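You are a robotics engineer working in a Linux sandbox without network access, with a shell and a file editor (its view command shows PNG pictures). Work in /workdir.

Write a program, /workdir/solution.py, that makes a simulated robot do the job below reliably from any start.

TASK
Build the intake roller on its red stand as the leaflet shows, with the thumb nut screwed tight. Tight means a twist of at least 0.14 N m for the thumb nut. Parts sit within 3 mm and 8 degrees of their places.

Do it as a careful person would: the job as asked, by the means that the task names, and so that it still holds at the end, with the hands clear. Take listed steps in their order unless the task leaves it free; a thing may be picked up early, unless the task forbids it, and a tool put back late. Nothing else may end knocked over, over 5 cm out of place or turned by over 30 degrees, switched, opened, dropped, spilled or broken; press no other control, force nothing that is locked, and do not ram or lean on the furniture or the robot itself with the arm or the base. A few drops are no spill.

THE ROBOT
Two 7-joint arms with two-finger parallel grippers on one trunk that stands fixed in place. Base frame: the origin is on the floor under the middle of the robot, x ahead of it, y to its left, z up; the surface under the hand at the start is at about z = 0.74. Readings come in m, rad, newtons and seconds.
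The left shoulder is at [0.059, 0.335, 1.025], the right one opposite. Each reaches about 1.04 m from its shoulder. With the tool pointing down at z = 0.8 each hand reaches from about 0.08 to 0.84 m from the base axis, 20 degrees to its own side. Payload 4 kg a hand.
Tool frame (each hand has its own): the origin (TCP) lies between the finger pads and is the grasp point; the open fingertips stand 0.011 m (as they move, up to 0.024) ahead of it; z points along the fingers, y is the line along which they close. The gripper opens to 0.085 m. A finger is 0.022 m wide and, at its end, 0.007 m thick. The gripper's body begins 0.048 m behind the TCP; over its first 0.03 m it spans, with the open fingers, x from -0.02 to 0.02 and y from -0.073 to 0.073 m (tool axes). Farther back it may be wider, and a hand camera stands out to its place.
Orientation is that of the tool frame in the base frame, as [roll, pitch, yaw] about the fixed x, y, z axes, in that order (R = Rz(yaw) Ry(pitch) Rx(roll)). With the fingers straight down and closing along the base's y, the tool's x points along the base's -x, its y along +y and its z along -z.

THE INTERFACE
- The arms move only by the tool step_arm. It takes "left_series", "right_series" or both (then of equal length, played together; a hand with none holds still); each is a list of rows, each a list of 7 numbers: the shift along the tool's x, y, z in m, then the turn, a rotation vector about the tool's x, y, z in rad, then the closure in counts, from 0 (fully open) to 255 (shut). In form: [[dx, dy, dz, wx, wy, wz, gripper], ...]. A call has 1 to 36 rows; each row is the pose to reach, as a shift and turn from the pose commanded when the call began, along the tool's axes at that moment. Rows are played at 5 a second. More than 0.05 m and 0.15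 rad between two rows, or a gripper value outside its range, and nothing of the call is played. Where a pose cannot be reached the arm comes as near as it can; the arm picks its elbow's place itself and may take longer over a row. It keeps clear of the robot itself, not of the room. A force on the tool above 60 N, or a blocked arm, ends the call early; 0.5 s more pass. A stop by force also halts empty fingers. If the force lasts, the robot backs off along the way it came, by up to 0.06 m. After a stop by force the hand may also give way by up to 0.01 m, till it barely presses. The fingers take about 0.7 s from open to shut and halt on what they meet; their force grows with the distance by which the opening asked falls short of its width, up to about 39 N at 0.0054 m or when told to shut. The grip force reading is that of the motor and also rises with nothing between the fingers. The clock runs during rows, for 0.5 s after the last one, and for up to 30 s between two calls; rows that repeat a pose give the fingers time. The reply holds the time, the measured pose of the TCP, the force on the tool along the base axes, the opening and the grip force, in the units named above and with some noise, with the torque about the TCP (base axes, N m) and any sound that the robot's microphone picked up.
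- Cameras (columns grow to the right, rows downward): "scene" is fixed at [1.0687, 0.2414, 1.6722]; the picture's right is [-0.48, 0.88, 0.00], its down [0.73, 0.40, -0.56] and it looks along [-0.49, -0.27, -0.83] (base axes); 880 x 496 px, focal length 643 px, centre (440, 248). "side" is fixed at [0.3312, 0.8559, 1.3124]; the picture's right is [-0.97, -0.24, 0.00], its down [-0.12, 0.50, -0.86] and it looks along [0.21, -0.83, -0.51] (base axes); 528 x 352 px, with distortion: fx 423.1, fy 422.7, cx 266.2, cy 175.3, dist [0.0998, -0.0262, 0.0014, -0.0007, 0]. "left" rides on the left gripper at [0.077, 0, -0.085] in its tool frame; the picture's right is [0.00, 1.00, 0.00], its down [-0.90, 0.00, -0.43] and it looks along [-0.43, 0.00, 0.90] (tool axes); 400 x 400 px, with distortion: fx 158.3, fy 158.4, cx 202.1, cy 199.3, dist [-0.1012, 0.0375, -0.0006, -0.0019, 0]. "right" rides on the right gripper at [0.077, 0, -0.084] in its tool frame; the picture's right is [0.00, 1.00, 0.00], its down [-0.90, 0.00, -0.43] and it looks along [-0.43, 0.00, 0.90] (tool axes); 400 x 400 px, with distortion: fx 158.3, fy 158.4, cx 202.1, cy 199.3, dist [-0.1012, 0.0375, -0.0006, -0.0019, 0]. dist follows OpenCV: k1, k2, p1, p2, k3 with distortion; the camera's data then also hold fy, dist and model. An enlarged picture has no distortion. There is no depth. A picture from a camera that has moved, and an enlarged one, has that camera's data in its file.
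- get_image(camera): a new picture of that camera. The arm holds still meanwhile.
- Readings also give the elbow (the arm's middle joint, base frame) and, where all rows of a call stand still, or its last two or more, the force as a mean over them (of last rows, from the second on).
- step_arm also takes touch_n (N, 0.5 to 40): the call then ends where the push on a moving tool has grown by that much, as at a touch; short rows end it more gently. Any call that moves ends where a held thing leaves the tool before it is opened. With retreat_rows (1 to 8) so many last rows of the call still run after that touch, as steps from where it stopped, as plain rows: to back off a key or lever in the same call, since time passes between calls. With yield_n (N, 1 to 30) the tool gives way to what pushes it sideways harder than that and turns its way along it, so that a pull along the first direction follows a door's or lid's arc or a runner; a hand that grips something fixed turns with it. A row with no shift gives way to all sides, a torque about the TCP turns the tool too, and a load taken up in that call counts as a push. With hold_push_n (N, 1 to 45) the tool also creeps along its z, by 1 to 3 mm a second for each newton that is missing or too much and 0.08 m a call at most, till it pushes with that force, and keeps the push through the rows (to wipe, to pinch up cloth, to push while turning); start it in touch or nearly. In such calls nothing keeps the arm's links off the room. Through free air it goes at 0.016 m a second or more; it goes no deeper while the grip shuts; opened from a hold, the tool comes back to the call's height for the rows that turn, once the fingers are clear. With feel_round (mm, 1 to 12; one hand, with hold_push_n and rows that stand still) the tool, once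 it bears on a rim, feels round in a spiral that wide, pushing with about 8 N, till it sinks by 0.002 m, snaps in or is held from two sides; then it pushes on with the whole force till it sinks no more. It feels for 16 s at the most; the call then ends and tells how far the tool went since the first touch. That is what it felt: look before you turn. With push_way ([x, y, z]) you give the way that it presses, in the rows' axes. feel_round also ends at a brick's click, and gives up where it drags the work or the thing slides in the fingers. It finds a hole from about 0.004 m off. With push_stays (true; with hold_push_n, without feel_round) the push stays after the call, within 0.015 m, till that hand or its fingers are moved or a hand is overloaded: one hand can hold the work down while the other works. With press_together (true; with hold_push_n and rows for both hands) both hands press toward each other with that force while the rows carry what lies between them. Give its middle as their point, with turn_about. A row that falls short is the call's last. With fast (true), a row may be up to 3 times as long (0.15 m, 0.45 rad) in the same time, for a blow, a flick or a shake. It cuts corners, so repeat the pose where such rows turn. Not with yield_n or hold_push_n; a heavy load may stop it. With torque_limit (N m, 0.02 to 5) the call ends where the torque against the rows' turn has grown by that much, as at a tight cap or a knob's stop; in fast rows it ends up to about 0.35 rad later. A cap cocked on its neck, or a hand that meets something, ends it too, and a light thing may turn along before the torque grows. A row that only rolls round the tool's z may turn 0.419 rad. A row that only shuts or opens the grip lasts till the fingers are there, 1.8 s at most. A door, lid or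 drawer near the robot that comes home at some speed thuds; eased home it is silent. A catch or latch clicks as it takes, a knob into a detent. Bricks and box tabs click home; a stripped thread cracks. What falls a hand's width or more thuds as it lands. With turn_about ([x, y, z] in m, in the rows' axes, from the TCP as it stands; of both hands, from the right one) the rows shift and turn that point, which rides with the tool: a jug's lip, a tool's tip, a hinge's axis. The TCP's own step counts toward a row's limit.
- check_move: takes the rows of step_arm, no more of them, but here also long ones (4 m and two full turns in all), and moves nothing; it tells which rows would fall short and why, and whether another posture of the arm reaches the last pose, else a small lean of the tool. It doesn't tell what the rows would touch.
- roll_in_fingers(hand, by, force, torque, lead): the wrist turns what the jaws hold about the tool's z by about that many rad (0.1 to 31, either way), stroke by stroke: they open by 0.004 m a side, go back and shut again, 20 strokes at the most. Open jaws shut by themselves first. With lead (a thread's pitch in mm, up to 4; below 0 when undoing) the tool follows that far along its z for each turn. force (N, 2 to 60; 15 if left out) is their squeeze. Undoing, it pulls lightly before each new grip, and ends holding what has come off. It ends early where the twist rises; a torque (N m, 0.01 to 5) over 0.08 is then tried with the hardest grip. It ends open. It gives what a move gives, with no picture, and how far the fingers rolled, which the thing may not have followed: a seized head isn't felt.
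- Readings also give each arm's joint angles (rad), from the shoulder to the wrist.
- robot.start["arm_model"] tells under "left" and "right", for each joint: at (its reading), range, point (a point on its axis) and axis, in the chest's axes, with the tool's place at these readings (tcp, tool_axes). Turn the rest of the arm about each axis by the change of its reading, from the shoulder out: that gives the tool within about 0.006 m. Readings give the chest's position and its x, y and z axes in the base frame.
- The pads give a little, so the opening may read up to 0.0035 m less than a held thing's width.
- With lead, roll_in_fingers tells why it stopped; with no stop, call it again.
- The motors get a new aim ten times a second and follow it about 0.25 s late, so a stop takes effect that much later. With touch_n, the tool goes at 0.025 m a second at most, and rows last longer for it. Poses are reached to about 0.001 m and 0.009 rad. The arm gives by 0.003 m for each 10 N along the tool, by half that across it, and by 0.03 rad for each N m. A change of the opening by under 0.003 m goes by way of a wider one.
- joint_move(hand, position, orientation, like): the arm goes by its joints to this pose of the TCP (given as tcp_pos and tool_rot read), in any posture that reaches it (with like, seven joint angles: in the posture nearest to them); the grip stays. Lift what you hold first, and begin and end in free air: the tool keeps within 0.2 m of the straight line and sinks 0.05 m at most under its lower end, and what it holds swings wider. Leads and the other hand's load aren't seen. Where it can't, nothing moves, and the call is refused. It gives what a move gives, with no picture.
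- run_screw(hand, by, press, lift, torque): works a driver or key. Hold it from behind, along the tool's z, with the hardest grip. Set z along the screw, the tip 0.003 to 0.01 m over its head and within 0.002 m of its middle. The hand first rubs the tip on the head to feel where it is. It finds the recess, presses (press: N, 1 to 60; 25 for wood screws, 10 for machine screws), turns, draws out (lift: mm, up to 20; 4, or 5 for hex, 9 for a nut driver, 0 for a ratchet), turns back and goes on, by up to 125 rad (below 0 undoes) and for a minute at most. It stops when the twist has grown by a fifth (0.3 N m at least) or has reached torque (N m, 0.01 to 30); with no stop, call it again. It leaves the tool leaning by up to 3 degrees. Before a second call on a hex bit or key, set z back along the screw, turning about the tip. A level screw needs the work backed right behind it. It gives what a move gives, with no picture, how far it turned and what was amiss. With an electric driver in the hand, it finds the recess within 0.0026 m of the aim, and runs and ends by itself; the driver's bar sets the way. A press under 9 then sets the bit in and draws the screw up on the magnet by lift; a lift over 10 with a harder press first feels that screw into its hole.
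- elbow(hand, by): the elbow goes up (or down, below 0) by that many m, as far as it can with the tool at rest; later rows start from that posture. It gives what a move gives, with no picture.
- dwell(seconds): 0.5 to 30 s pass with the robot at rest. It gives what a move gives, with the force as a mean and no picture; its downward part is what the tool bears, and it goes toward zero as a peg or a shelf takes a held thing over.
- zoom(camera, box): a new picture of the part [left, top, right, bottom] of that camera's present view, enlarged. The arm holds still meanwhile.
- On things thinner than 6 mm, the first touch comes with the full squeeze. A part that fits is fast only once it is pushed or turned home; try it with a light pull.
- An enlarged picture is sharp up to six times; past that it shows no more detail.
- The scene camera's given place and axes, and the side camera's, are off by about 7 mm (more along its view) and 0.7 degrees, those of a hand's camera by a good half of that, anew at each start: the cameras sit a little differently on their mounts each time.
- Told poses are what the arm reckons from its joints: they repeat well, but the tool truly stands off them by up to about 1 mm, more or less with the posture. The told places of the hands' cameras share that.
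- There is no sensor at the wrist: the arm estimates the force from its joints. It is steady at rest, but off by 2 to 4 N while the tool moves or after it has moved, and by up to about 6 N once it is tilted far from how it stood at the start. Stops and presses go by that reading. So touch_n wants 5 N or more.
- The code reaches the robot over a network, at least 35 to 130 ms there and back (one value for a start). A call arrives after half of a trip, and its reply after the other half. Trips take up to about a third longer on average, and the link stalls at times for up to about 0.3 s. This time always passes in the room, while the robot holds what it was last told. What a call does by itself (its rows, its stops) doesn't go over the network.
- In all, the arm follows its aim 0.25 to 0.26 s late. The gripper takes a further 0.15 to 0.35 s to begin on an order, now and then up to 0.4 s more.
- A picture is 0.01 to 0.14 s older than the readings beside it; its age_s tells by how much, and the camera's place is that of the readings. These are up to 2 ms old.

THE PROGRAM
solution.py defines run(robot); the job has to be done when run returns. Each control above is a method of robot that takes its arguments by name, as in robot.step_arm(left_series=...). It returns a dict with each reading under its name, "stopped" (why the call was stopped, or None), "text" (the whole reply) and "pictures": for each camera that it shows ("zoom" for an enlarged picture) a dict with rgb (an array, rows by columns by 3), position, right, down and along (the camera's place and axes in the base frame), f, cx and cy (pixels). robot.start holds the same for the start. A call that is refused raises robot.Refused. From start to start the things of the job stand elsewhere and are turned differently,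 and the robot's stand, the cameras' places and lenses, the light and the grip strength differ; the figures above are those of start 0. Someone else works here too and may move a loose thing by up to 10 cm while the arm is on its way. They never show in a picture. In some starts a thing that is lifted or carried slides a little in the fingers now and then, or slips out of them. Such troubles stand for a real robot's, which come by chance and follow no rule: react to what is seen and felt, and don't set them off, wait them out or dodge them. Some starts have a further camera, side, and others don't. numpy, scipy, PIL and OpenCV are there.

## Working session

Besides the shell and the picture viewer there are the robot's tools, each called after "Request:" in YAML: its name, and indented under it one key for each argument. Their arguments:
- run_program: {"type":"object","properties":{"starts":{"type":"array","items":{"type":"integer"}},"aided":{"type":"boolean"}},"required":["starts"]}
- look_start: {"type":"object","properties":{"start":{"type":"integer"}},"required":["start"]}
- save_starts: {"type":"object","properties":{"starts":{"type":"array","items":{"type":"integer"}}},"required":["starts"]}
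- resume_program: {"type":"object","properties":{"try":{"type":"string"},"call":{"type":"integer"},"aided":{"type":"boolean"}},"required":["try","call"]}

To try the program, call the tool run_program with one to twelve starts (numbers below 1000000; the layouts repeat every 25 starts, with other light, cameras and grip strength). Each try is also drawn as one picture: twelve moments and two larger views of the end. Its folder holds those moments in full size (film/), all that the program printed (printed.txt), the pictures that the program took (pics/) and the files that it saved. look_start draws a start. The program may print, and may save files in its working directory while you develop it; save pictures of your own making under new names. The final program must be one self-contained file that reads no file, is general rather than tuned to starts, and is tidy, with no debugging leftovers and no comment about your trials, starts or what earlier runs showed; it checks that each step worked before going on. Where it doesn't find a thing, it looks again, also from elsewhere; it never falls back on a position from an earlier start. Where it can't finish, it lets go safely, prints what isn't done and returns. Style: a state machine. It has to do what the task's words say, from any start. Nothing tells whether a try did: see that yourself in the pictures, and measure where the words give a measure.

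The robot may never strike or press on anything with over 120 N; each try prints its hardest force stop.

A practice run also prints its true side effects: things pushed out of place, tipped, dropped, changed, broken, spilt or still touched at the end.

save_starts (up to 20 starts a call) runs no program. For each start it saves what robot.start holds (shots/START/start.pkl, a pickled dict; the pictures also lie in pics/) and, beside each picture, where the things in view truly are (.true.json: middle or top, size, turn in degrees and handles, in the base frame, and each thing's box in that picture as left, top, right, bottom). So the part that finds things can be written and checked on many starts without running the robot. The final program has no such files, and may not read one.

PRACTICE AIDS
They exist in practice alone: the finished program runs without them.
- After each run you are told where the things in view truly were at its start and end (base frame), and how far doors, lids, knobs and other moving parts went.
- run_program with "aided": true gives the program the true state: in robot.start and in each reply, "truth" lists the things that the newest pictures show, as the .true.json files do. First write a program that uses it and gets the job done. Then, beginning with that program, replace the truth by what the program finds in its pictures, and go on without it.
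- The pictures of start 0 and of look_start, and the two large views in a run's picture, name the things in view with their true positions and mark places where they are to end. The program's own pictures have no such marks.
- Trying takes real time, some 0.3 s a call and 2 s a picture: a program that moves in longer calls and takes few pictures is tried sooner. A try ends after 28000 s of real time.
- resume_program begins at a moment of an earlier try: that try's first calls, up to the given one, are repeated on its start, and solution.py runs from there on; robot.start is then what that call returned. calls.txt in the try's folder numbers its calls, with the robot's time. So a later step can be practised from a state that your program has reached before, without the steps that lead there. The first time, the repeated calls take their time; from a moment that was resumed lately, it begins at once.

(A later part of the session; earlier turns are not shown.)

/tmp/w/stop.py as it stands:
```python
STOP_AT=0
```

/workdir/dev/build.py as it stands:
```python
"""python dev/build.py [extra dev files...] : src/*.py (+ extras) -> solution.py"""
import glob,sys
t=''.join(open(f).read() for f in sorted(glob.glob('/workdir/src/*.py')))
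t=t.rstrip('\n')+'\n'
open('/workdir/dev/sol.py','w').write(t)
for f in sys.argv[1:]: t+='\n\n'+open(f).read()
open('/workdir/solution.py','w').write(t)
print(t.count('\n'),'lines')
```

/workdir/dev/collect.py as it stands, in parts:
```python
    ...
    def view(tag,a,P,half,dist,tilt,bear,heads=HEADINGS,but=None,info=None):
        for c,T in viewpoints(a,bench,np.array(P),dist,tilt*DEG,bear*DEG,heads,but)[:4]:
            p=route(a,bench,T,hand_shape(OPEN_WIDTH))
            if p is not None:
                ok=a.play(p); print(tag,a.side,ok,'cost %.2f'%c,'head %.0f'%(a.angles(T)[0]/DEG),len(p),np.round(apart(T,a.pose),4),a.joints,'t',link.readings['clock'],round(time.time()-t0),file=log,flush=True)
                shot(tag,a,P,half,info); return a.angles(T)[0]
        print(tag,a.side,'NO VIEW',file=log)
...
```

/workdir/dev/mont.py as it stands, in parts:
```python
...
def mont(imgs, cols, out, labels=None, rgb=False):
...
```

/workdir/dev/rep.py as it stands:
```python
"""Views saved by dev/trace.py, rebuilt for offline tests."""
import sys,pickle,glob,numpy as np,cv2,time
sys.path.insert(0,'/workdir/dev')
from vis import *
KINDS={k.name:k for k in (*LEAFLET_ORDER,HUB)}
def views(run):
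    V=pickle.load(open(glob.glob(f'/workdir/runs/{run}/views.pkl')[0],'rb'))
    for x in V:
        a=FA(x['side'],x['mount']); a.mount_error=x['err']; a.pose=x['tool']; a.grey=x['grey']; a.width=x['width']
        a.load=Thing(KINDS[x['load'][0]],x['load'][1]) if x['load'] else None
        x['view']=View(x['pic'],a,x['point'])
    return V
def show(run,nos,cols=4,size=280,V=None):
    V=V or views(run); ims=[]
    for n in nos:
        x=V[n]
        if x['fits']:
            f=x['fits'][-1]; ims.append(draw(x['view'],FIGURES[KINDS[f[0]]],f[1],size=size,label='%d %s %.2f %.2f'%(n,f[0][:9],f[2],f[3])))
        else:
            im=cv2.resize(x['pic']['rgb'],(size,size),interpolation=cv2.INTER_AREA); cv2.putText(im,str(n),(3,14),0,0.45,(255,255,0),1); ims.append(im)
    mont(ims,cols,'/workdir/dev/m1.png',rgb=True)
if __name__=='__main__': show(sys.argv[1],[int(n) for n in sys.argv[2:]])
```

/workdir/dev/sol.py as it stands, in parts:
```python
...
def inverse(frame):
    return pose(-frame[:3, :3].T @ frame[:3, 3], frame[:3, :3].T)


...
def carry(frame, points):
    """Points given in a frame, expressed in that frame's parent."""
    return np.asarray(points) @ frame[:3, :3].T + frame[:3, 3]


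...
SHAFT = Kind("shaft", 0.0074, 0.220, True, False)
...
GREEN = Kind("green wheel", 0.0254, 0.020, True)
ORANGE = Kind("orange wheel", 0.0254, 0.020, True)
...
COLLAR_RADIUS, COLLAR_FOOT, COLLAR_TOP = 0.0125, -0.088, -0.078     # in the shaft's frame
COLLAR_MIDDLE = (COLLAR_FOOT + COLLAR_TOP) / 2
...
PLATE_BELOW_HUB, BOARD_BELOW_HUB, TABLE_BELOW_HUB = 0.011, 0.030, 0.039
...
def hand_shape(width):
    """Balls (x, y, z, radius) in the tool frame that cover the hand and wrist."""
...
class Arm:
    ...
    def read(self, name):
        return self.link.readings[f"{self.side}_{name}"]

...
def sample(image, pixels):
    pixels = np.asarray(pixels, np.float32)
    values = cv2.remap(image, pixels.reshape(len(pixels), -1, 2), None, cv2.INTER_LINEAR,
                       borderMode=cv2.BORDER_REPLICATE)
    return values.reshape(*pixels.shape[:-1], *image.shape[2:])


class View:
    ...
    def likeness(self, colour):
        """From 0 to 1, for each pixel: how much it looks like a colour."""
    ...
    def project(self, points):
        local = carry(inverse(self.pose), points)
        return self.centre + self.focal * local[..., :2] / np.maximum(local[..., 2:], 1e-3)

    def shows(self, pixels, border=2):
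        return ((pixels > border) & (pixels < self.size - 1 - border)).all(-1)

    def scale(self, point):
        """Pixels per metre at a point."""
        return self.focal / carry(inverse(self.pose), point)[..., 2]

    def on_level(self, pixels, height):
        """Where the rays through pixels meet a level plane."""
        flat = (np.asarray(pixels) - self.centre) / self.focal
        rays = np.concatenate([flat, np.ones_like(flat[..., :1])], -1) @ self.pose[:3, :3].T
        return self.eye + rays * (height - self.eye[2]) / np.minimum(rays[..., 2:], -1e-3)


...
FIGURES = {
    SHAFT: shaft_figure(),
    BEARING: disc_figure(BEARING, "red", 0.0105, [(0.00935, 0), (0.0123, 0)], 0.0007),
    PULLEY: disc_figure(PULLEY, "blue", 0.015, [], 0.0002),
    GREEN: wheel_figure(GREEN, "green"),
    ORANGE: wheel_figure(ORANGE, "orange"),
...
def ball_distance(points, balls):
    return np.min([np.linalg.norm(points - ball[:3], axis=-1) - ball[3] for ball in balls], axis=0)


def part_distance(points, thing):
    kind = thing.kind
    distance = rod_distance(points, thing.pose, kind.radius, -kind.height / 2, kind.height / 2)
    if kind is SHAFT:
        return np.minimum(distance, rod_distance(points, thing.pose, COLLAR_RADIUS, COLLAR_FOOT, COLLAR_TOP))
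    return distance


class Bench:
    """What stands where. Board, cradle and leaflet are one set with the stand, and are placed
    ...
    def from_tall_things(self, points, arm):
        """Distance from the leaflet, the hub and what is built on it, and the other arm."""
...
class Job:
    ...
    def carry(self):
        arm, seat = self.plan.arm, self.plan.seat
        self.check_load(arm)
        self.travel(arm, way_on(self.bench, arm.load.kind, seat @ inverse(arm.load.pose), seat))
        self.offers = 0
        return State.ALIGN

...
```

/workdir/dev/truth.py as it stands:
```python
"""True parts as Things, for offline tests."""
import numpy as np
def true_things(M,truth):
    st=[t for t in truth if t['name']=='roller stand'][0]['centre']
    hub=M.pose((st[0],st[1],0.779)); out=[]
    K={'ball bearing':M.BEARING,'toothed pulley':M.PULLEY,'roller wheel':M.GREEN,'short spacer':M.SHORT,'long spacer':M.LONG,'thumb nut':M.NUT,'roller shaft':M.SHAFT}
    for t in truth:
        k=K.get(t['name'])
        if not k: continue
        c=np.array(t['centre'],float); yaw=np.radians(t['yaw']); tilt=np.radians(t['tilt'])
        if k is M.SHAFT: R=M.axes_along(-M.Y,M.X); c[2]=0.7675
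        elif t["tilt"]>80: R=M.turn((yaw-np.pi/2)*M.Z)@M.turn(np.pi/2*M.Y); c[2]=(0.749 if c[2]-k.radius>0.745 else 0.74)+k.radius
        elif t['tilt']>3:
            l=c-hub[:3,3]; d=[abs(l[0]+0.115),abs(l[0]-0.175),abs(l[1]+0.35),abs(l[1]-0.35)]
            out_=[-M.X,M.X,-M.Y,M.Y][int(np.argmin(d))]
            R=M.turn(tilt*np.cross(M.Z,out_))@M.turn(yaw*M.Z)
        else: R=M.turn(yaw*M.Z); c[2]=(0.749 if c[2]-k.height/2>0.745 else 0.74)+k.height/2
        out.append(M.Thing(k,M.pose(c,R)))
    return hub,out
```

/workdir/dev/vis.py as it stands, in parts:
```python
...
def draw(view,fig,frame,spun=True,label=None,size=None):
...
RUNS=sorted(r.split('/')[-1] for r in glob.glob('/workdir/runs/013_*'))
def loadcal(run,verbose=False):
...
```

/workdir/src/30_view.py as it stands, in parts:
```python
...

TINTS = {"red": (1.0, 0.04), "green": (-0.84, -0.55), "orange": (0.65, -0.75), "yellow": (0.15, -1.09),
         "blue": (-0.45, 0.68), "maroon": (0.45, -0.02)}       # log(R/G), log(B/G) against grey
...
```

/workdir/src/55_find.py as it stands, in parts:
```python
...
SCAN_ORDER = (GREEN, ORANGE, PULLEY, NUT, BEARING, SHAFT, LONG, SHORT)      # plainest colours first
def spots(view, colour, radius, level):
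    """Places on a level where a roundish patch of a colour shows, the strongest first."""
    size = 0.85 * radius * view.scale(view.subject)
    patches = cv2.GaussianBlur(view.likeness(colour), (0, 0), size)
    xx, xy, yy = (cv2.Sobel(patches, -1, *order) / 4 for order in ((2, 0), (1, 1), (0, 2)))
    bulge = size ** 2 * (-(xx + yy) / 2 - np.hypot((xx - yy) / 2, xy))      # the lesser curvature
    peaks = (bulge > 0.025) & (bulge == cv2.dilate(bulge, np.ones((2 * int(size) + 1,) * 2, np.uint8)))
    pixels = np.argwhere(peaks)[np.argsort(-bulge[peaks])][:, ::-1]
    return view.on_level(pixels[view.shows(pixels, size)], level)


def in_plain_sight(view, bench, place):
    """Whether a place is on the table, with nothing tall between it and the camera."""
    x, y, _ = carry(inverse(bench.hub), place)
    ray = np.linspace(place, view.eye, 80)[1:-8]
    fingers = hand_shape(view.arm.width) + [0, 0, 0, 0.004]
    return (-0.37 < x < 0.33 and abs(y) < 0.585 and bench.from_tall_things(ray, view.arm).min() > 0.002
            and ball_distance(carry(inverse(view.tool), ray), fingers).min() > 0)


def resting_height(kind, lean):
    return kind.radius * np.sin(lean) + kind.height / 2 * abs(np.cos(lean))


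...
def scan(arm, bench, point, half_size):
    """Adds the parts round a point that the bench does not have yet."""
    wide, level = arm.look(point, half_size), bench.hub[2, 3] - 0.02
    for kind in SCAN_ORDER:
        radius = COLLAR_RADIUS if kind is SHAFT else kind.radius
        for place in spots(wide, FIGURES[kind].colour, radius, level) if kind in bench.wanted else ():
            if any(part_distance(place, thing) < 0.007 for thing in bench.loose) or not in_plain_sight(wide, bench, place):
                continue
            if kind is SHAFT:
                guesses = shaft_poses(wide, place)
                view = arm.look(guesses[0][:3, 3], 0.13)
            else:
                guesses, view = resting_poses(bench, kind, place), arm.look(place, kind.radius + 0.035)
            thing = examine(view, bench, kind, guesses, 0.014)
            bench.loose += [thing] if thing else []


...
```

View /workdir/dev/m1.png

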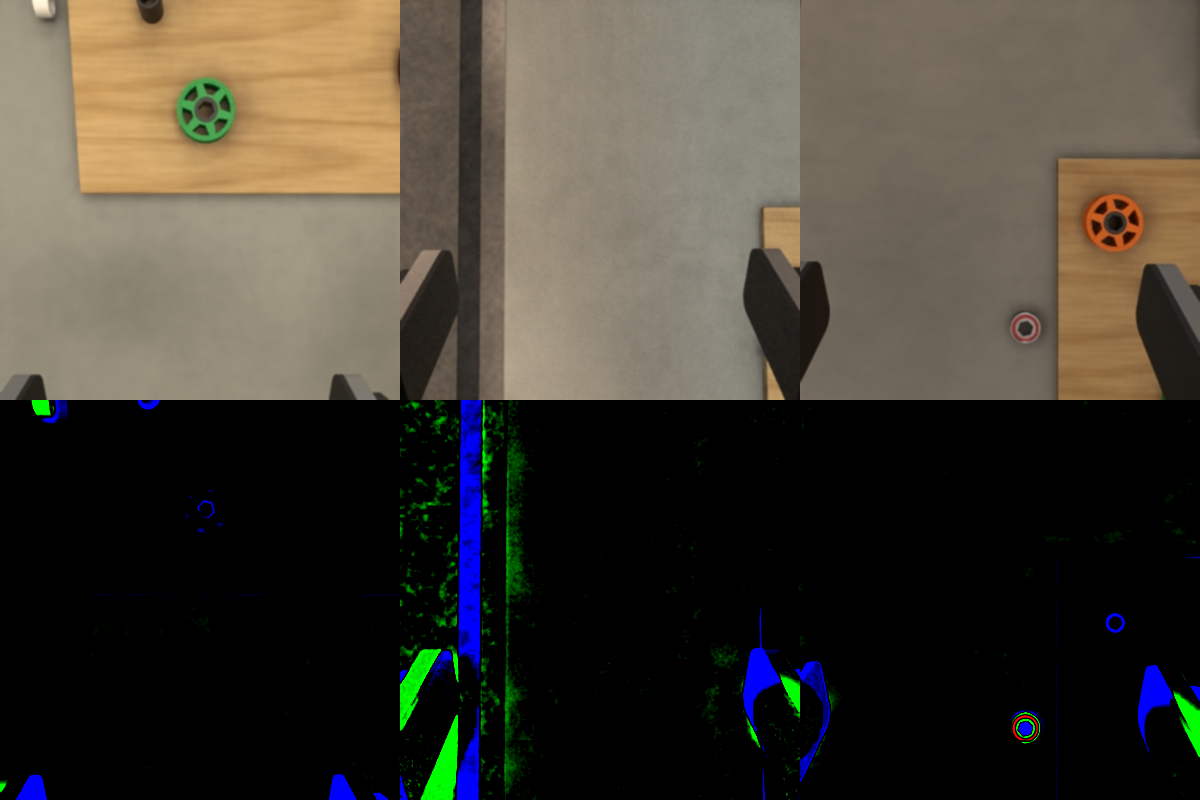

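```bash
cd /workdir && python - <<'E'
p='src/55_find.py'; t=open(p).read()
a=t.index('def in_plain_sight'); b=t.index('def resting_height')
t=t[:a]+'''def is_news(view, bench, place):
    """Whether the line of sight through a place comes down on the table past all that is known."""
    end = view.on_level(view.project(place), bench.hub[2, 3] - TABLE_BELOW_HUB)
    ray = np.linspace(end, view.eye, 120)[:-12]
    x, y, _ = carry(inverse(bench.hub), end)
    gaps = [bench.from_tall_things(ray, view.arm), *(part_distance(ray, thing) for thing in bench.loose),
            ball_distance(carry(inverse(view.tool), ray), hand_shape(view.arm.width))]
    return -0.37 < x < 0.33 and abs(y) < 0.585 and np.min(gaps) > 0.004


'''+t[b:]
t=t.replace("if any(part_distance(place, thing) < 0.007 for thing in bench.loose) or not in_plain_sight(wide, bench, place):","if not is_news(wide, bench, place):")
open(p,'w').write(t)
E
python dev/build.py dev/trace.py /tmp/w/stop.py; cat > /tmp/w/t9.py <<'E'
import sys; sys.path.insert(0,'/workdir/dev')
from rep import *
from truth import true_things
def bulge(view,colour,radius,p):
    size = 0.85 * radius * view.scale(view.subject)
    patches = cv2.GaussianBlur(view.likeness(colour), (0, 0), size)
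    xx, xy, yy = (cv2.Sobel(patches, -1, *order) / 4 for order in ((2, 0), (1, 1), (0, 2)))
    return float(sample(size ** 2 * (-(xx + yy) / 2 - np.hypot((xx - yy) / 2, xy)),view.project(p)[None])[0])
tr={};fa={}
for run in RUNS:
    d,T,arms,hub=loadcal(run); b=Bench(hub,[]); _,things=true_things(M,T)
    hit={}
    for a in arms.values(): a.width=0.085
    for x in d:
        if x['tag']!='survey': continue
        v=x['view']
        for k in SCAN_ORDER:
            R=COLLAR_RADIUS if k is SHAFT else k.radius
            for p in spots(v,FIGURES[k].colour,R,0.759):
                if not is_news(v,b,p): continue
                ray=np.linspace(v.on_level(v.project(p),0.74),v.eye,120)
                near=[t for t in things if part_distance(ray,t).min()<0.004]
                s=round(bulge(v,FIGURES[k].colour,R,p),3)
                if not near: fa.setdefault(k.name,[]).append(s)
                for t in near:
                    if t.kind is (GREEN if k is ORANGE else k): hit[t]=max(hit.get(t,0),s)
    for t,s in hit.items(): tr.setdefault(t.kind.name,[]).append(s)
    print(run,'missed',[(t.kind.name,t.place) for t in things if t not in hit])
for k in tr: print(k,'true',sorted(tr[k])[:8],'false',len(fa.get(k,[])),sorted(fa.get(k,[]))[::-1][:16])
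E
python /tmp/w/t9.py
```

```text
1592 lines
013_start12 missed [('ball bearing', array([0.675 , 0.116 , 0.7535])), ('toothed pulley', array([ 0.758, -0.315,  0.758])), ('ball bearing', array([ 0.472 , -0.079 ,  0.7445])), ('thumb nut', array([ 0.701, -0.295,  0.759]))]
013_start14 missed [('ball bearing', array([ 0.503 , -0.072 ,  0.7535])), ('ball bearing', array([ 0.74  , -0.289 ,  0.7535])), ('green wheel', array([0.58 , 0.243, 0.759]))]
013_start15 missed [('green wheel', array([0.725, 0.235, 0.759]))]
013_start16 missed [('ball bearing', array([0.647 , 0.309 , 0.7535])), ('short spacer', array([ 0.728 , -0.334 ,  0.7555]))]
013_start2 missed []
013_start8 missed [('short spacer', array([0.706 , 0.334 , 0.7555]))]
green wheel true [0.131, 0.155, 0.158, 0.162, 0.162, 0.162, 0.163, 0.18] false 0 []
short spacer true [0.085, 0.093, 0.096, 0.097, 0.099, 0.104, 0.111, 0.119] false 25 [0.243, 0.158, 0.085, 0.08, 0.074, 0.061, 0.059, 0.057, 0.052, 0.051, 0.051, 0.047, 0.047, 0.047, 0.045, 0.042]
long spacer true [0.099, 0.102, 0.124, 0.126, 0.215, 0.296] false 23 [0.153, 0.128, 0.085, 0.076, 0.069, 0.064, 0.059, 0.055, 0.052, 0.049, 0.045, 0.045, 0.045, 0.042, 0.041, 0.039]
shaft true [0.108, 0.163, 0.163, 0.167, 0.172, 0.184] false 13 [0.116, 0.107, 0.072, 0.057, 0.05, 0.048, 0.041, 0.041, 0.04, 0.033, 0.029, 0.028, 0.026]
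toothed pulley true [0.283, 0.288, 0.291, 0.293, 0.309] false 0 []
thumb nut true [0.284, 0.295, 0.347, 0.35, 0.354] false 0 []
ball bearing true [0.032, 0.035, 0.039, 0.041, 0.047, 0.05, 0.057] false 1 [0.031]
```

```bash
cd /workdir && cat > /tmp/w/t11.py <<'E'
exec(open('/tmp/w/t9.py').read().split('tr={}')[0])
ims=[]
for run,P in (('013_start12',(0.675,0.116,0.757)),('013_start12',(0.472,-0.079,0.749)),('013_start14',(0.503,-0.072,0.757)),('013_start14',(0.74,-0.289,0.757)),('013_start16',(0.647,0.309,0.757)),('013_start16',(0.728,-0.334,0.76)),('013_start8',(0.706,0.334,0.76)),('013_start12',(0.701,-0.295,0.76))):
    d,T,arms,hub=loadcal(run); b=Bench(hub,[]); P=np.array(P)
    for a in arms.values(): a.width=0.085
    for x in d:
        v=x['view']
        if x['tag']=='survey' and v.shows(v.project(P),5):
            print(run,P,is_news(v,b,P),round(bulge(v,'red',0.0143,P),3))
            u=v.project(P); c=lambda im: cv2.resize(cv2.getRectSubPix(im.astype(np.float32),(60,60),tuple(u)),(150,150)).clip(0,255).astype(np.uint8)
            ims.append(np.vstack([c(v.rgb),c(np.stack([v.likeness('red'),v.likeness('white'),v.likeness('black')],-1)*255)]))
mont(ims,8,'/workdir/dev/m1.png',rgb=True)
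E
python /tmp/w/t11.py
```

```text
013_start12 [0.675 0.116 0.757] True 0.016
013_start12 [ 0.472 -0.079  0.749] True 0.014
013_start14 [ 0.503 -0.072  0.757] True 0.013
013_start14 [ 0.74  -0.289  0.757] False 0.007
013_start16 [0.647 0.309 0.757] False -0.0
013_start16 [0.647 0.309 0.757] False 0.015
013_start16 [ 0.728 -0.334  0.76 ] False -0.0
013_start8 [0.706 0.334 0.76 ] False -0.0
013_start12 [ 0.701 -0.295  0.76 ] False -0.0
```

View /workdir/dev/m1.png

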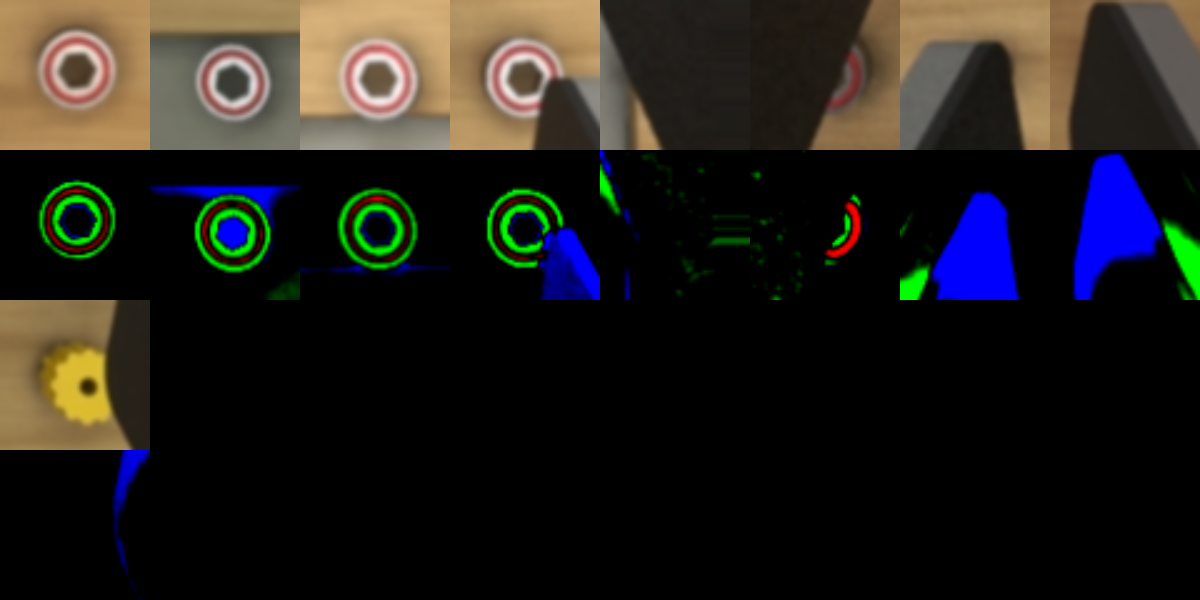

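```bash
cd /workdir && sed -i 's|"red": (1.0, 0.04)|"red": (0.72, 0.04)|' src/30_view.py && python - <<'E'
p='/workdir/src/55_find.py'; t=open(p).read()
t=t.replace('''    peaks = (bulge > 0.025) & (bulge''','''    least = 0.02 if colour == "red" else 0.055                              # the red ring is thin
    peaks = (bulge > least) & (bulge''')
open(p,'w').write(t)
E
echo "STOP_AT=2" > /tmp/w/stop.py; python dev/build.py dev/trace.py /tmp/w/stop.py; python /tmp/w/t9.py | tail -7
```

```text
1593 lines
green wheel true [0.131, 0.155, 0.158, 0.162, 0.162, 0.162, 0.163, 0.18] false 0 []
ball bearing true [0.037, 0.048, 0.049, 0.049, 0.052, 0.056, 0.063, 0.07] false 43 [0.17, 0.161, 0.159, 0.153, 0.128, 0.108, 0.082, 0.078, 0.075, 0.073, 0.072, 0.072, 0.071, 0.071, 0.07, 0.069]
short spacer true [0.085, 0.093, 0.096, 0.097, 0.099, 0.104, 0.111, 0.119] false 8 [0.243, 0.158, 0.085, 0.08, 0.074, 0.061, 0.059, 0.057]
long spacer true [0.099, 0.102, 0.124, 0.126, 0.215, 0.296] false 8 [0.153, 0.128, 0.085, 0.076, 0.069, 0.064, 0.059, 0.055]
shaft true [0.108, 0.163, 0.163, 0.167, 0.172, 0.184] false 4 [0.116, 0.107, 0.072, 0.057]
toothed pulley true [0.283, 0.288, 0.291, 0.293, 0.309] false 0 []
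thumb nut true [0.284, 0.295, 0.347, 0.35, 0.354] false 0 []
```

Request:
run_program:
  starts: [1,8,15]

```text
start 1: the program ran to its end; ended at 296 s after 227 calls; force stops 0; side effects: none; picture: runs/016_start1/film.png
truly, at the start (base frame, m): roller shaft middle [0.74, 0.02, 0.767], turned 0.0 degrees; ball bearing middle [0.733, 0.318, 0.753], turned -12.0 degrees; toothed pulley middle [0.657, -0.288, 0.758], turned -31.0 degrees; roller wheel middle [0.426, 0.103, 0.75], turned -176.0 degrees; short spacer middle [0.504, -0.032, 0.755], turned -71.0 degrees; roller wheel middle [0.502, -0.317, 0.759], turned -174.0 degrees; long spacer middle [0.651, 0.285, 0.764], turned 19.0 degrees; roller wheel middle [0.683, 0.224, 0.759], turned 97.0 degrees; short spacer middle [0.65, 0.116, 0.755], turned 90.0 degrees; roller wheel middle [0.737, -0.29, 0.759], turned -138.0 degrees; ball bearing middle [0.717, -0.151, 0.753], turned 33.0 degrees; thumb nut middle [0.6, -0.384, 0.75], turned 44.0 degrees; roller stand middle [0.605, 0.02, 0.764], turned -90.0 degrees; roller board middle [0.635, 0.02, 0.753], turned -90.0 degrees
truly, at the end (base frame, m): roller shaft middle [0.605, 0.02, 0.867], turned -30.0 degrees; ball bearing middle [0.605, 0.02, 0.794], turned -30.0 degrees; toothed pulley middle [0.657, -0.288, 0.758], turned -31.0 degrees; roller wheel middle [0.426, 0.103, 0.75], turned -176.0 degrees; short spacer middle [0.504, -0.032, 0.755], turned -71.0 degrees; roller wheel middle [0.502, -0.317, 0.759], turned -174.0 degrees; long spacer middle [0.651, 0.285, 0.764], turned 19.0 degrees; roller wheel middle [0.683, 0.224, 0.759], turned 97.0 degrees; short spacer middle [0.65, 0.116, 0.755], turned 90.0 degrees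; roller wheel middle [0.737, -0.29, 0.759], turned -138.0 degrees; ball bearing middle [0.717, -0.151, 0.753], turned 33.0 degrees; thumb nut middle [0.6, -0.384, 0.75], turned 44.0 degrees; roller stand middle [0.605, 0.02, 0.764], turned -90.0 degrees; roller board middle [0.635, 0.02, 0.753], turned -90.0 degrees; leaflet middle [0.895, 0.02, 0.873], turned -90.0 degrees
SURVEY: no shaft is in sight
LOWER: the ball bearing has turned too far in the fingers

start 8: the program ran to its end; ended at 410 s after 448 calls; force stops 0; side effects: none; picture: runs/016_start8/film.png
truly, at the start (base frame, m): roller shaft middle [0.79, 0.07, 0.767], turned 0.0 degrees; ball bearing middle [0.673, 0.45, 0.744], turned 162.0 degrees; toothed pulley middle [0.536, -0.31, 0.749], turned 120.0 degrees; roller wheel middle [0.61, 0.3, 0.759], turned -44.0 degrees; short spacer middle [0.827, -0.204, 0.755], turned -134.0 degrees; roller wheel middle [0.722, -0.167, 0.759], turned 67.0 degrees; long spacer middle [0.692, 0.16, 0.764], turned -163.0 degrees; roller wheel middle [0.771, 0.372, 0.759], turned 133.0 degrees; short spacer middle [0.706, 0.334, 0.755], turned 150.0 degrees; roller wheel middle [0.719, -0.295, 0.756], turned 160.0 degrees; ball bearing middle [0.534, 0.063, 0.751], turned -148.0 degrees; thumb nut middle [0.706, -0.229, 0.759], turned 162.0 degrees; roller stand middle [0.655, 0.07, 0.764], turned -90.0 degrees
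truly, at the end (base frame, m): roller shaft middle [0.79, 0.07, 0.767], turned 0.0 degrees; ball bearing middle [0.673, 0.45, 0.744], turned 162.0 degrees; toothed pulley middle [0.536, -0.31, 0.749], turned 120.0 degrees; roller wheel middle [0.61, 0.3, 0.759], turned -44.0 degrees; short spacer middle [0.827, -0.204, 0.755], turned -134.0 degrees; roller wheel middle [0.722, -0.167, 0.759], turned 67.0 degrees; long spacer middle [0.692, 0.16, 0.764], turned -163.0 degrees; roller wheel middle [0.771, 0.372, 0.759], turned 133.0 degrees; short spacer middle [0.706, 0.334, 0.755], turned 150.0 degrees; roller wheel middle [0.719, -0.295, 0.756], turned 160.0 degrees; ball bearing middle [0.534, 0.063, 0.751], turned -148.0 degrees; thumb nut middle [0.706, -0.229, 0.759], turned 162.0 degrees
SURVEY: no shaft is in sight
SURVEY: no shaft is in sight
SURVEY: no shaft is in sight
SURVEY: no shaft is in sight
SURVEY: no shaft is in sight
SURVEY: no shaft is in sight
SURVEY: no shaft is in sight
SURVEY: no shaft is in sight
Not done: fit the shaft, fit the ball bearing, fit the toothed pulley, fit the green wheel, fit the short spacer, fit the orange wheel, fit the long spacer, fit the orange wheel, fit the short spacer, fit the green wheel, fit the ball bearing, fit the thumb nut, screw the thumb nut tight.

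start 15: the program ran to its end; ended at 424 s after 418 calls; force stops 0; side effects: none; picture: runs/016_start15/film.png
truly, at the start (base frame, m): roller shaft middle [0.74, -0.03, 0.767], turned 0.0 degrees; ball bearing middle [0.723, 0.166, 0.753], turned -78.0 degrees; toothed pulley middle [0.577, -0.442, 0.749], turned -68.0 degrees; roller wheel middle [0.658, 0.171, 0.759], turned 9.0 degrees; short spacer middle [0.469, 0.007, 0.751], turned 91.0 degrees; roller wheel middle [0.73, -0.203, 0.759], turned 167.0 degrees; long spacer middle [0.514, 0.077, 0.764], turned 0.0 degrees; roller wheel middle [0.73, 0.286, 0.759], turned -155.0 degrees; short spacer middle [0.65, 0.372, 0.746], turned -104.0 degrees; roller wheel middle [0.754, -0.417, 0.75], turned 49.0 degrees; ball bearing middle [0.666, -0.235, 0.753], turned -143.0 degrees; thumb nut middle [0.469, -0.045, 0.752], turned 95.0 degrees; roller stand middle [0.605, -0.03, 0.764], turned -90.0 degrees; roller board middle [0.635, -0.03, 0.753], turned -90.0 degrees
truly, at the end (base frame, m): roller shaft middle [0.74, -0.03, 0.767], turned 0.0 degrees; ball bearing middle [0.723, 0.166, 0.753], turned -78.0 degrees; toothed pulley middle [0.577, -0.442, 0.749], turned -68.0 degrees; roller wheel middle [0.658, 0.171, 0.759], turned 9.0 degrees; short spacer middle [0.469, 0.007, 0.751], turned 91.0 degrees; roller wheel middle [0.73, -0.203, 0.759], turned 167.0 degrees; long spacer middle [0.514, 0.077, 0.764], turned 0.0 degrees; roller wheel middle [0.73, 0.286, 0.759], turned -155.0 degrees; short spacer middle [0.65, 0.372, 0.746], turned -104.0 degrees; roller wheel middle [0.754, -0.417, 0.75], turned 49.0 degrees; ball bearing middle [0.666, -0.235, 0.753], turned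 -143.0 degrees; thumb nut middle [0.469, -0.045, 0.752], turned 95.0 degrees
SURVEY: no shaft is in sight
SURVEY: no shaft is in sight
CHOOSE: the shaft cannot be gripped where it lies
SURVEY: no shaft is in sight
Not done: fit the shaft, fit the ball bearing, fit the toothed pulley, fit the green wheel, fit the short spacer, fit the orange wheel, fit the long spacer, fit the orange wheel, fit the short spacer, fit the green wheel, fit the ball bearing, fit the thumb nut, screw the thumb nut tight.
```

```bash
cd /workdir && for s in 1 8 15; do echo == $s; grep 'fit v[0-9]* shaft' runs/016_start$s/log.txt | awk '{print $2,$5,$7,$8,$10}' | head -14 | tr '\n' ';'; echo; grep -m1 loose runs/016_start$s/log.txt; done; cd dev; python - <<'E'
from rep import *
ims=[]
for r,c in (('016_start1',(0.74,0.103)),('016_start8',(0.79,0.153)),('016_start15',(0.74,0.053))):
    V=views(r); n=0
    for i,x in enumerate(V):
        if x['fits'] and x['fits'][0][0]=='shaft' and x['state']=='survey' and np.hypot(*(carry(x['fits'][0][4],COLLAR_MIDDLE*Z)[:2]-c))<0.03 and n<2:
            f=x['fits'][0]; n+=1
            ims.append(draw(x['view'],FIGURES[SHAFT],f[1],label='%d %.2f %.2f'%(i,f[2],f[3]))); print(r,i,f[4][:3,2],f[4][:3,3],f[1][:3,2],f[1][:3,3])
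mont(ims,3,'m1.png',rgb=True)
E
```

```text
== 1
v22 0.43 0.58 [730.6,21.2,771.5] 90.3;v23 0.38 0.31 [652.1,208.3,759.6] 84.8;v49 0.26 0.52 [577.6,243.3,763.2] 92.2;v53 0.31 0.37 [673.5,38.,745.8] 95.7;v59 0.68 0.42 [739.5,22.8,769.5] 90.9;v67 0.39 0.14 [498.6,-118.8,759.7] 94.0;v73 0.78 0.30 [738.4,16.1,768.2] 89.4;v76 0.67 0.22 [604.8,17.9,900.5] 0.5;v77 0.59 0.77 [605.4,19.7,868.7] 0.2;v81 0.47 0.00 [604.8,19.7,867.6] 0.1;v110 0.47 0.00 [604.9,19.7,867.6] 0.1;
  loose [('ball ', '[735.,320.,754.]', 0), ('long ', '[653.,288.,765.]', 0), ('green', '[429.,105.,751.]', 0), ('short', '[651.,117.,756.]', 0), ('orang', '[684.,224.,760.]', 0), ('shaft', '[739.,23.,770.]', 91), ('orang', '[501.,-320.,760.]', 0), ('thumb', '[599.,-385.,751.]', 0), ('green', '[734.,-291.,760.]', 0), ('tooth', '[655.,-290.,759.]', 0), ('short', '[503.,-35.,756.]', 0), ('ball ', '[716.,-151.,754.]', 0)]
== 8
v20 0.48 0.59 [774.8,72.6,767.7] 91.0;v21 0.27 0.42 [709.2,73.3,758.9] 89.1;v35 0.33 0.39 [533.2,122.7,758.4] 89.9;v45 0.41 0.10 [819.,-122.7,775.4] 82.7;v56 0.21 0.73 [571.8,17.9,748.3] 88.5;v64 0.32 0.57 [624.1,127.2,756.] 82.0;v65 0.32 0.50 [822.,84.3,771.5] 90.1;v76 0.23 0.85 [571.9,111.8,748.2] 89.0;v84 0.52 0.00 [832.,-106.5,752.1] 89.5;v100 0.20 0.57 [658.9,89.7,752.9] 89.1;v101 0.33 0.48 [869.8,117.2,746.2] 96.1;v102 0.20 0.25 [749.4,405.5,752.3] 90.0;v114 0.36 0.31 [602.3,-295.4,752.] 89.0;v115 0.30 0.52 [706.9,-246.7,755.1] 90.1;
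== 15
v13 0.25 0.40 [708.6,326.7,765.6] 93.6;v19 0.29 0.41 [499.7,156.8,753.6] 90.8;v26 0.45 0.55 [724.,-27.,775.3] 88.2;v40 0.27 0.42 [493.6,14.5,773.5] 88.6;v49 0.26 0.42 [651.1,298.6,760.1] 89.2;v56 0.26 0.50 [497.5,149.4,753.] 91.5;v57 0.33 0.53 [511.9,-81.6,755.7] 97.5;v64 0.70 0.48 [736.8,-29.1,766.9] 90.4;v78 0.74 0.18 [741.4,-25.2,766.3] 87.6;v86 0.19 0.38 [595.2,309.6,761.4] 90.0;v91 0.29 0.51 [595.,33.3,752.4] 89.5;v92 0.34 0.38 [479.6,51.2,753.4] 89.6;v100 0.68 0.45 [740.7,-29.9,762.8] 91.9;v106 0.21 1.00 [228.,-113.7,751.] 90.2;
  loose [('short', '[647.,373.,747.]', 0), ('orang', '[726.,287.,760.]', 0), ('thumb', '[465.,-44.,753.]', 90), ('long ', '[513.,78.,765.]', 0), ('short', '[466.,9.,751.]', 90), ('green', '[656.,171.,760.]', 0), ('ball ', '[720.,166.,754.]', 0), ('shaft', '[737.,-29.,767.]', 90), ('tooth', '[579.,-441.,750.]', 0), ('short', '[366.,-617.,751.]', 90), ('green', '[756.,-417.,751.]', 0), ('orang', '[731.,-203.,760.]', 0), ('ball ', '[667.,-235.,754.]', 0)]
016_start1 22 [-0.0872 -0.9962  0.    ] [0.7389 0.0177 0.7536] [-0.0844 -0.9964 -0.0049] [0.7306 0.0212 0.7715]
016_start1 59 [ 0.5   -0.866  0.   ] [0.7887 0.0246 0.7536] [ 0.0108 -0.9998 -0.0157] [0.7395 0.0228 0.7695]
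016_start8 20 [1.     0.0087 0.    ] [0.8793 0.1518 0.7531] [-0.1377 -0.9903 -0.0169] [0.7748 0.0726 0.7677]
016_start8 65 [ 0.5   -0.866  0.   ] [0.8371 0.0757 0.7531] [ 0.4777 -0.8785 -0.0011] [0.822  0.0843 0.7715]
016_start15 26 [-0.1219 -0.9925  0.    ] [ 0.7335 -0.0306  0.7536] [-0.1199 -0.9923  0.0322] [ 0.724  -0.027   0.7753]
016_start15 64 [ 0.4924 -0.8704  0.    ] [ 0.7844 -0.0257  0.7536] [ 0.0008 -1.     -0.0069] [ 0.7368 -0.0291  0.7669]
```

View /workdir/dev/m1.png

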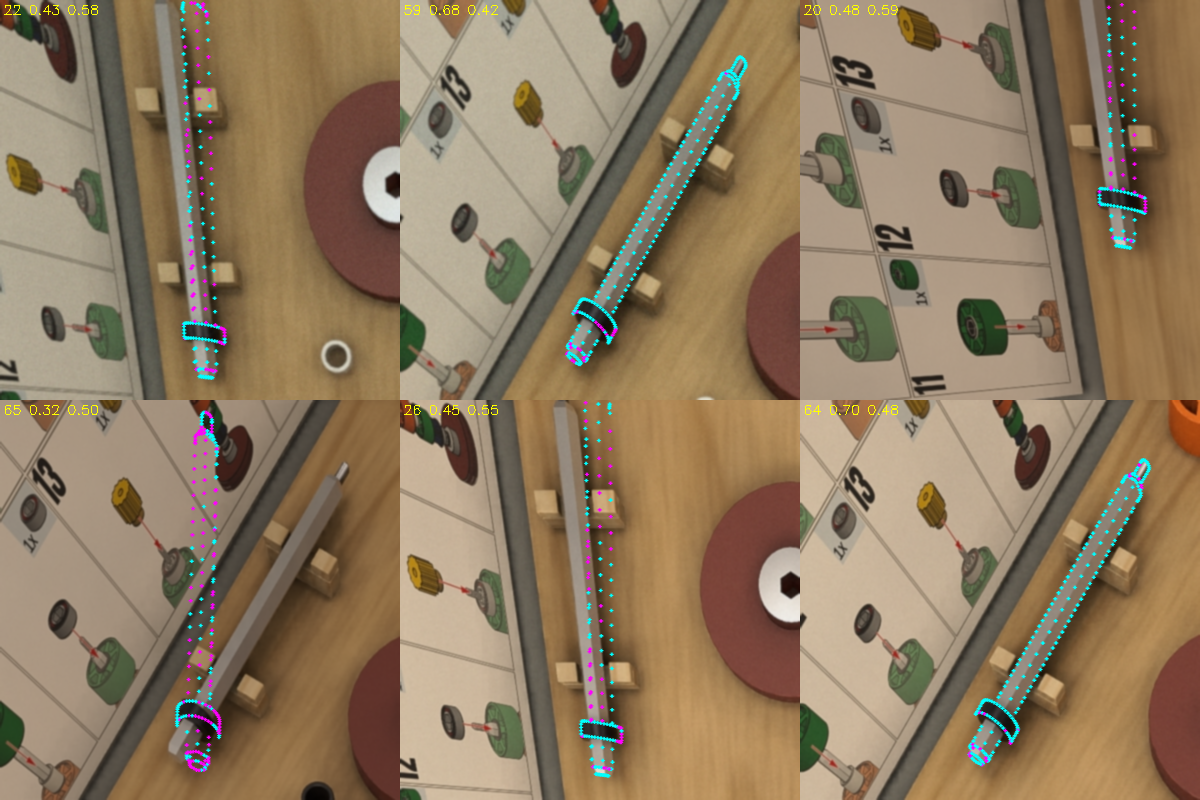

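```bash
cd /workdir && sed -n '/^APPROACH shaft/,/^TROUBLE/p' runs/016_start1/log.txt | sed 's/ q \[[^]]*\]//' | cut -c1-150; cat runs/016_start*/log.txt | grep 'fit v' | grep -v 'stand\|shaft' | awk '{e=$(NF-5); c=$(NF-3); if (e>0.45) print $3,e,c}' | sort | awk '{a[$1]=a[$1]" "$2"/"$3} END{for(k in a) print k,substr(a[k],1,230)}'; python dev/rep.py 016_start1 73 76 77 78 80 81 82 83
```

```text
APPROACH shaft real 229 call 118 left cost 1.5 tilt 78 head -90>-90 open 29
  #119 step_ l 1 t 147.4 [500.2,420.1,999.9] F [-1.,1.,-1.] w 28.4  
  #120 step_ l 12 t 151.2 [708.7,38.8,823.6] F [0.,-1.,-1.] w 28.4  
  fit v73 shaft e 0.78 c 0.30 [738.4,16.1,768.2] lean 89.4
  fit v75 ball bearing e 0.34 c 0.76 [650.,-6.4,763.3] lean 81.0
GRIP shaft real 241 call 124 left cost 2.1 tilt 78 head -90>-90 open 21
  #125 step_ l 1 t 156.6 [708.,37.8,823.4] F [0.,2.,-1.] w 20.4  
  #126 step_ l 1 t 157.4 [707.,31.8,822.3] F [-0.,2.,-2.] w 20.4  
  #127 step_ l 9 t 159.8 [730.3,31.4,782.3] F [-1.,0.,-0.] w 20.4  
  #128 step_ l 1 t 161.1 [730.5,31.6,783.2] F [-0.,3.,0.] w 12.8  
  #129 step_ l 4 t 162.5 [730.4,31.5,828.1] F [-2.,2.,-3.] w 12.8  
CARRY shaft real 253 call 129 
  #131 step_ l 18 t 167.8 [605.1,37.2,892.4] F [-2.,2.,-2.] w 12.8  
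ALIGN shaft real 260 call 131 
  #133 step_ r 12 t 172.2 [473.5,18.7,867.9] F [2.,1.,0.] w 85.2  
  fit v76 shaft e 0.67 c 0.22 [604.8,17.9,900.5] lean 0.5
  sight_load [0.1,-1.8,-6.9] [0.2,0.,0.4]
LOWER shaft real 267 call 135 
  #136 step_ l 1 t 174.8 [605.3,38.5,887.1] F [-1.,2.,-3.] w 12.8  
  #137 step_ l 11 t 177.6 [605.4,38.7,857.2] F [-1.,2.,-2.] w 12.8  
  #138 step_ l 1 t 178.3 [605.4,38.5,856.6] F [-2.,1.,1.] w 12.8  
RELEASE shaft real 275 call 139 
  #140 step_ l 1 t 180.2 [605.4,38.5,856.6] F [-2.,0.,-2.] w 12.8  
  #141 step_ l 1 t 181.7 [605.4,38.5,856.6] F [-3.,1.,-2.] w 25.2  
  #142 step_ l 3 t 182.9 [605.,97.9,869.3] F [-3.,1.,-4.] w 25.2  
  fit v77 shaft e 0.59 c 0.77 [605.4,19.7,868.7] lean 0.2
  sight_on_shaft 1.1 touch -2.6
CHOOSE ball bearing real 283 call 144 
  #145 step_ l 10 t 187.2 [499.7,419.9,1000.1] F [0.,-0.,-1.] w 25.2  
  #146 joint l 0 t 188.9 [500.3,419.8,1000.4] F [-2.,0.,-1.] w 25.2  
  #147 step_ r 12 t 192.4 [499.5,-420.,999.7] F [0.,-0.,-0.] w 85.2  
APPROACH ball bearing real 293 call 147 left cost 0.3 tilt 54 head -57>-75 open 45
  #148 step_ l 1 t 195.2 [500.1,420.1,1000.2] F [0.,-1.,-2.] w 44.0  
  #149 step_ l 8 t 197.5 [729.7,328.7,819.6] F [-2.,1.,-3.] w 44.0  
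  fit v78 ball bearing e 0.70 c 1.00 [733.5,317.2,754.4] lean 5.2
GRIP ball bearing real 301 call 152 left cost 0.7 tilt 54 head -56>-75 open 45
  #153 step_ l 1 t 200.5 [729.,328.4,819.4] F [-2.,1.,-2.] w 44.0  
  #154 step_ l 1 t 201.5 [725.6,322.4,821.2] F [-2.,0.,-4.] w 44.0  
  #155 step_ l 10 t 204.1 [728.,324.5,776.] F [-1.,1.,-1.] w 44.0  
  #156 step_ l 1 t 205.9 [727.9,324.4,776.1] F [-2.,1.,-2.] w 28.4  
  #157 step_ l 4 t 207.3 [727.7,324.4,821.4] F [-2.,1.,-4.] w 28.4  
CARRY ball bearing real 312 call 157 
  #159 step_ l 9 t 210.8 [592.,67.7,1008.3] F [-2.,1.,-4.] w 28.4  
ALIGN ball bearing real 318 call 159 
  fit v80 ball bearing e 0.73 c 1.00 [594.7,56.8,984.4] lean 9.5
  sight_load [-0.3,-0.8,0.] [-9.2,-2.5,-0.2]
  fit v81 shaft e 0.47 c 0.00 [604.8,19.7,867.6] lean 0.1
  sight_shaft [-0.2,-0.3,-0.] [0.1,-0.1,-0.]
LOWER ball bearing real 322 call 162 
TROUBLE the ball bearing has turned too far in the fingers
orange  0.79/0.98 0.80/0.98 0.81/0.99 0.81/0.99 0.82/0.99 0.82/1.00 0.83/0.99 0.83/0.99 0.83/0.99 0.83/1.00 0.83/1.00 0.83/1.00 0.83/1.00 0.84/0.98 0.84/0.98 0.84/0.99 0.84/0.99 0.84/0.99 0.84/0.99 0.84/0.99 0.84/1.00 0.84/1.00 0.84/1.00
ball  0.47/0.34 0.47/0.39 0.48/0.33 0.48/0.53 0.49/0.13 0.50/0.12 0.50/0.32 0.51/0.00 0.51/0.33 0.52/0.58 0.53/0.46 0.54/0.56 0.57/0.78 0.62/0.57 0.69/1.00 0.70/1.00 0.70/1.00 0.71/1.00 0.73/1.00 0.74/1.00 0.74/1.00 0.74/1.00 0.75/1.00
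thumb  0.63/0.98 0.65/0.99 0.65/1.00 0.66/1.00 0.67/0.96 0.67/1.00 0.79/0.99 0.81/0.87 0.81/0.90 0.83/1.00 0.83/1.00 0.83/1.00 0.85/1.00 0.85/1.00 0.85/1.00 0.85/1.00 0.86/1.00 0.87/0.99 0.89/0.81
short  0.46/0.13 0.46/0.13 0.47/0.32 0.47/0.35 0.48/0.21 0.48/0.32 0.50/0.00 0.50/0.31 0.50/0.33 0.50/0.37 0.51/0.00 0.51/0.14 0.53/0.33 0.53/0.35 0.53/0.36 0.54/0.26 0.54/0.26 0.54/0.28 0.55/0.27 0.55/0.28 0.55/0.90 0.56/0.00 0.56/0.05
long  0.46/0.06 0.46/0.16 0.47/0.05 0.47/0.05 0.48/0.08 0.49/0.04 0.50/0.03 0.58/0.07 0.59/0.08 0.61/0.00 0.61/0.00 0.61/0.00 0.61/0.02 0.61/0.08 0.62/0.00 0.62/0.00 0.62/0.02 0.62/0.05 0.63/0.00 0.63/0.26 0.64/0.00 0.64/0.03 0.64/0.08
toothed  0.85/1.00 0.85/1.00 0.85/1.00 0.85/1.00 0.85/1.00 0.85/1.00 0.86/1.00 0.86/1.00 0.86/1.00 0.86/1.00 0.87/1.00 0.87/1.00 0.87/1.00 0.88/1.00 0.88/1.00 0.88/1.00 0.88/1.00 0.89/1.00 0.89/1.00
green  0.80/1.00 0.81/0.90 0.81/0.90 0.81/0.91 0.81/0.92 0.81/0.93 0.81/0.94 0.81/0.94 0.81/1.00 0.81/1.00 0.82/0.83 0.82/0.91 0.82/0.92 0.82/0.92 0.82/0.93 0.82/0.93 0.83/0.78 0.83/0.81 0.83/0.93 0.83/0.93 0.83/0.93 0.83/0.94 0.84/0.60
```

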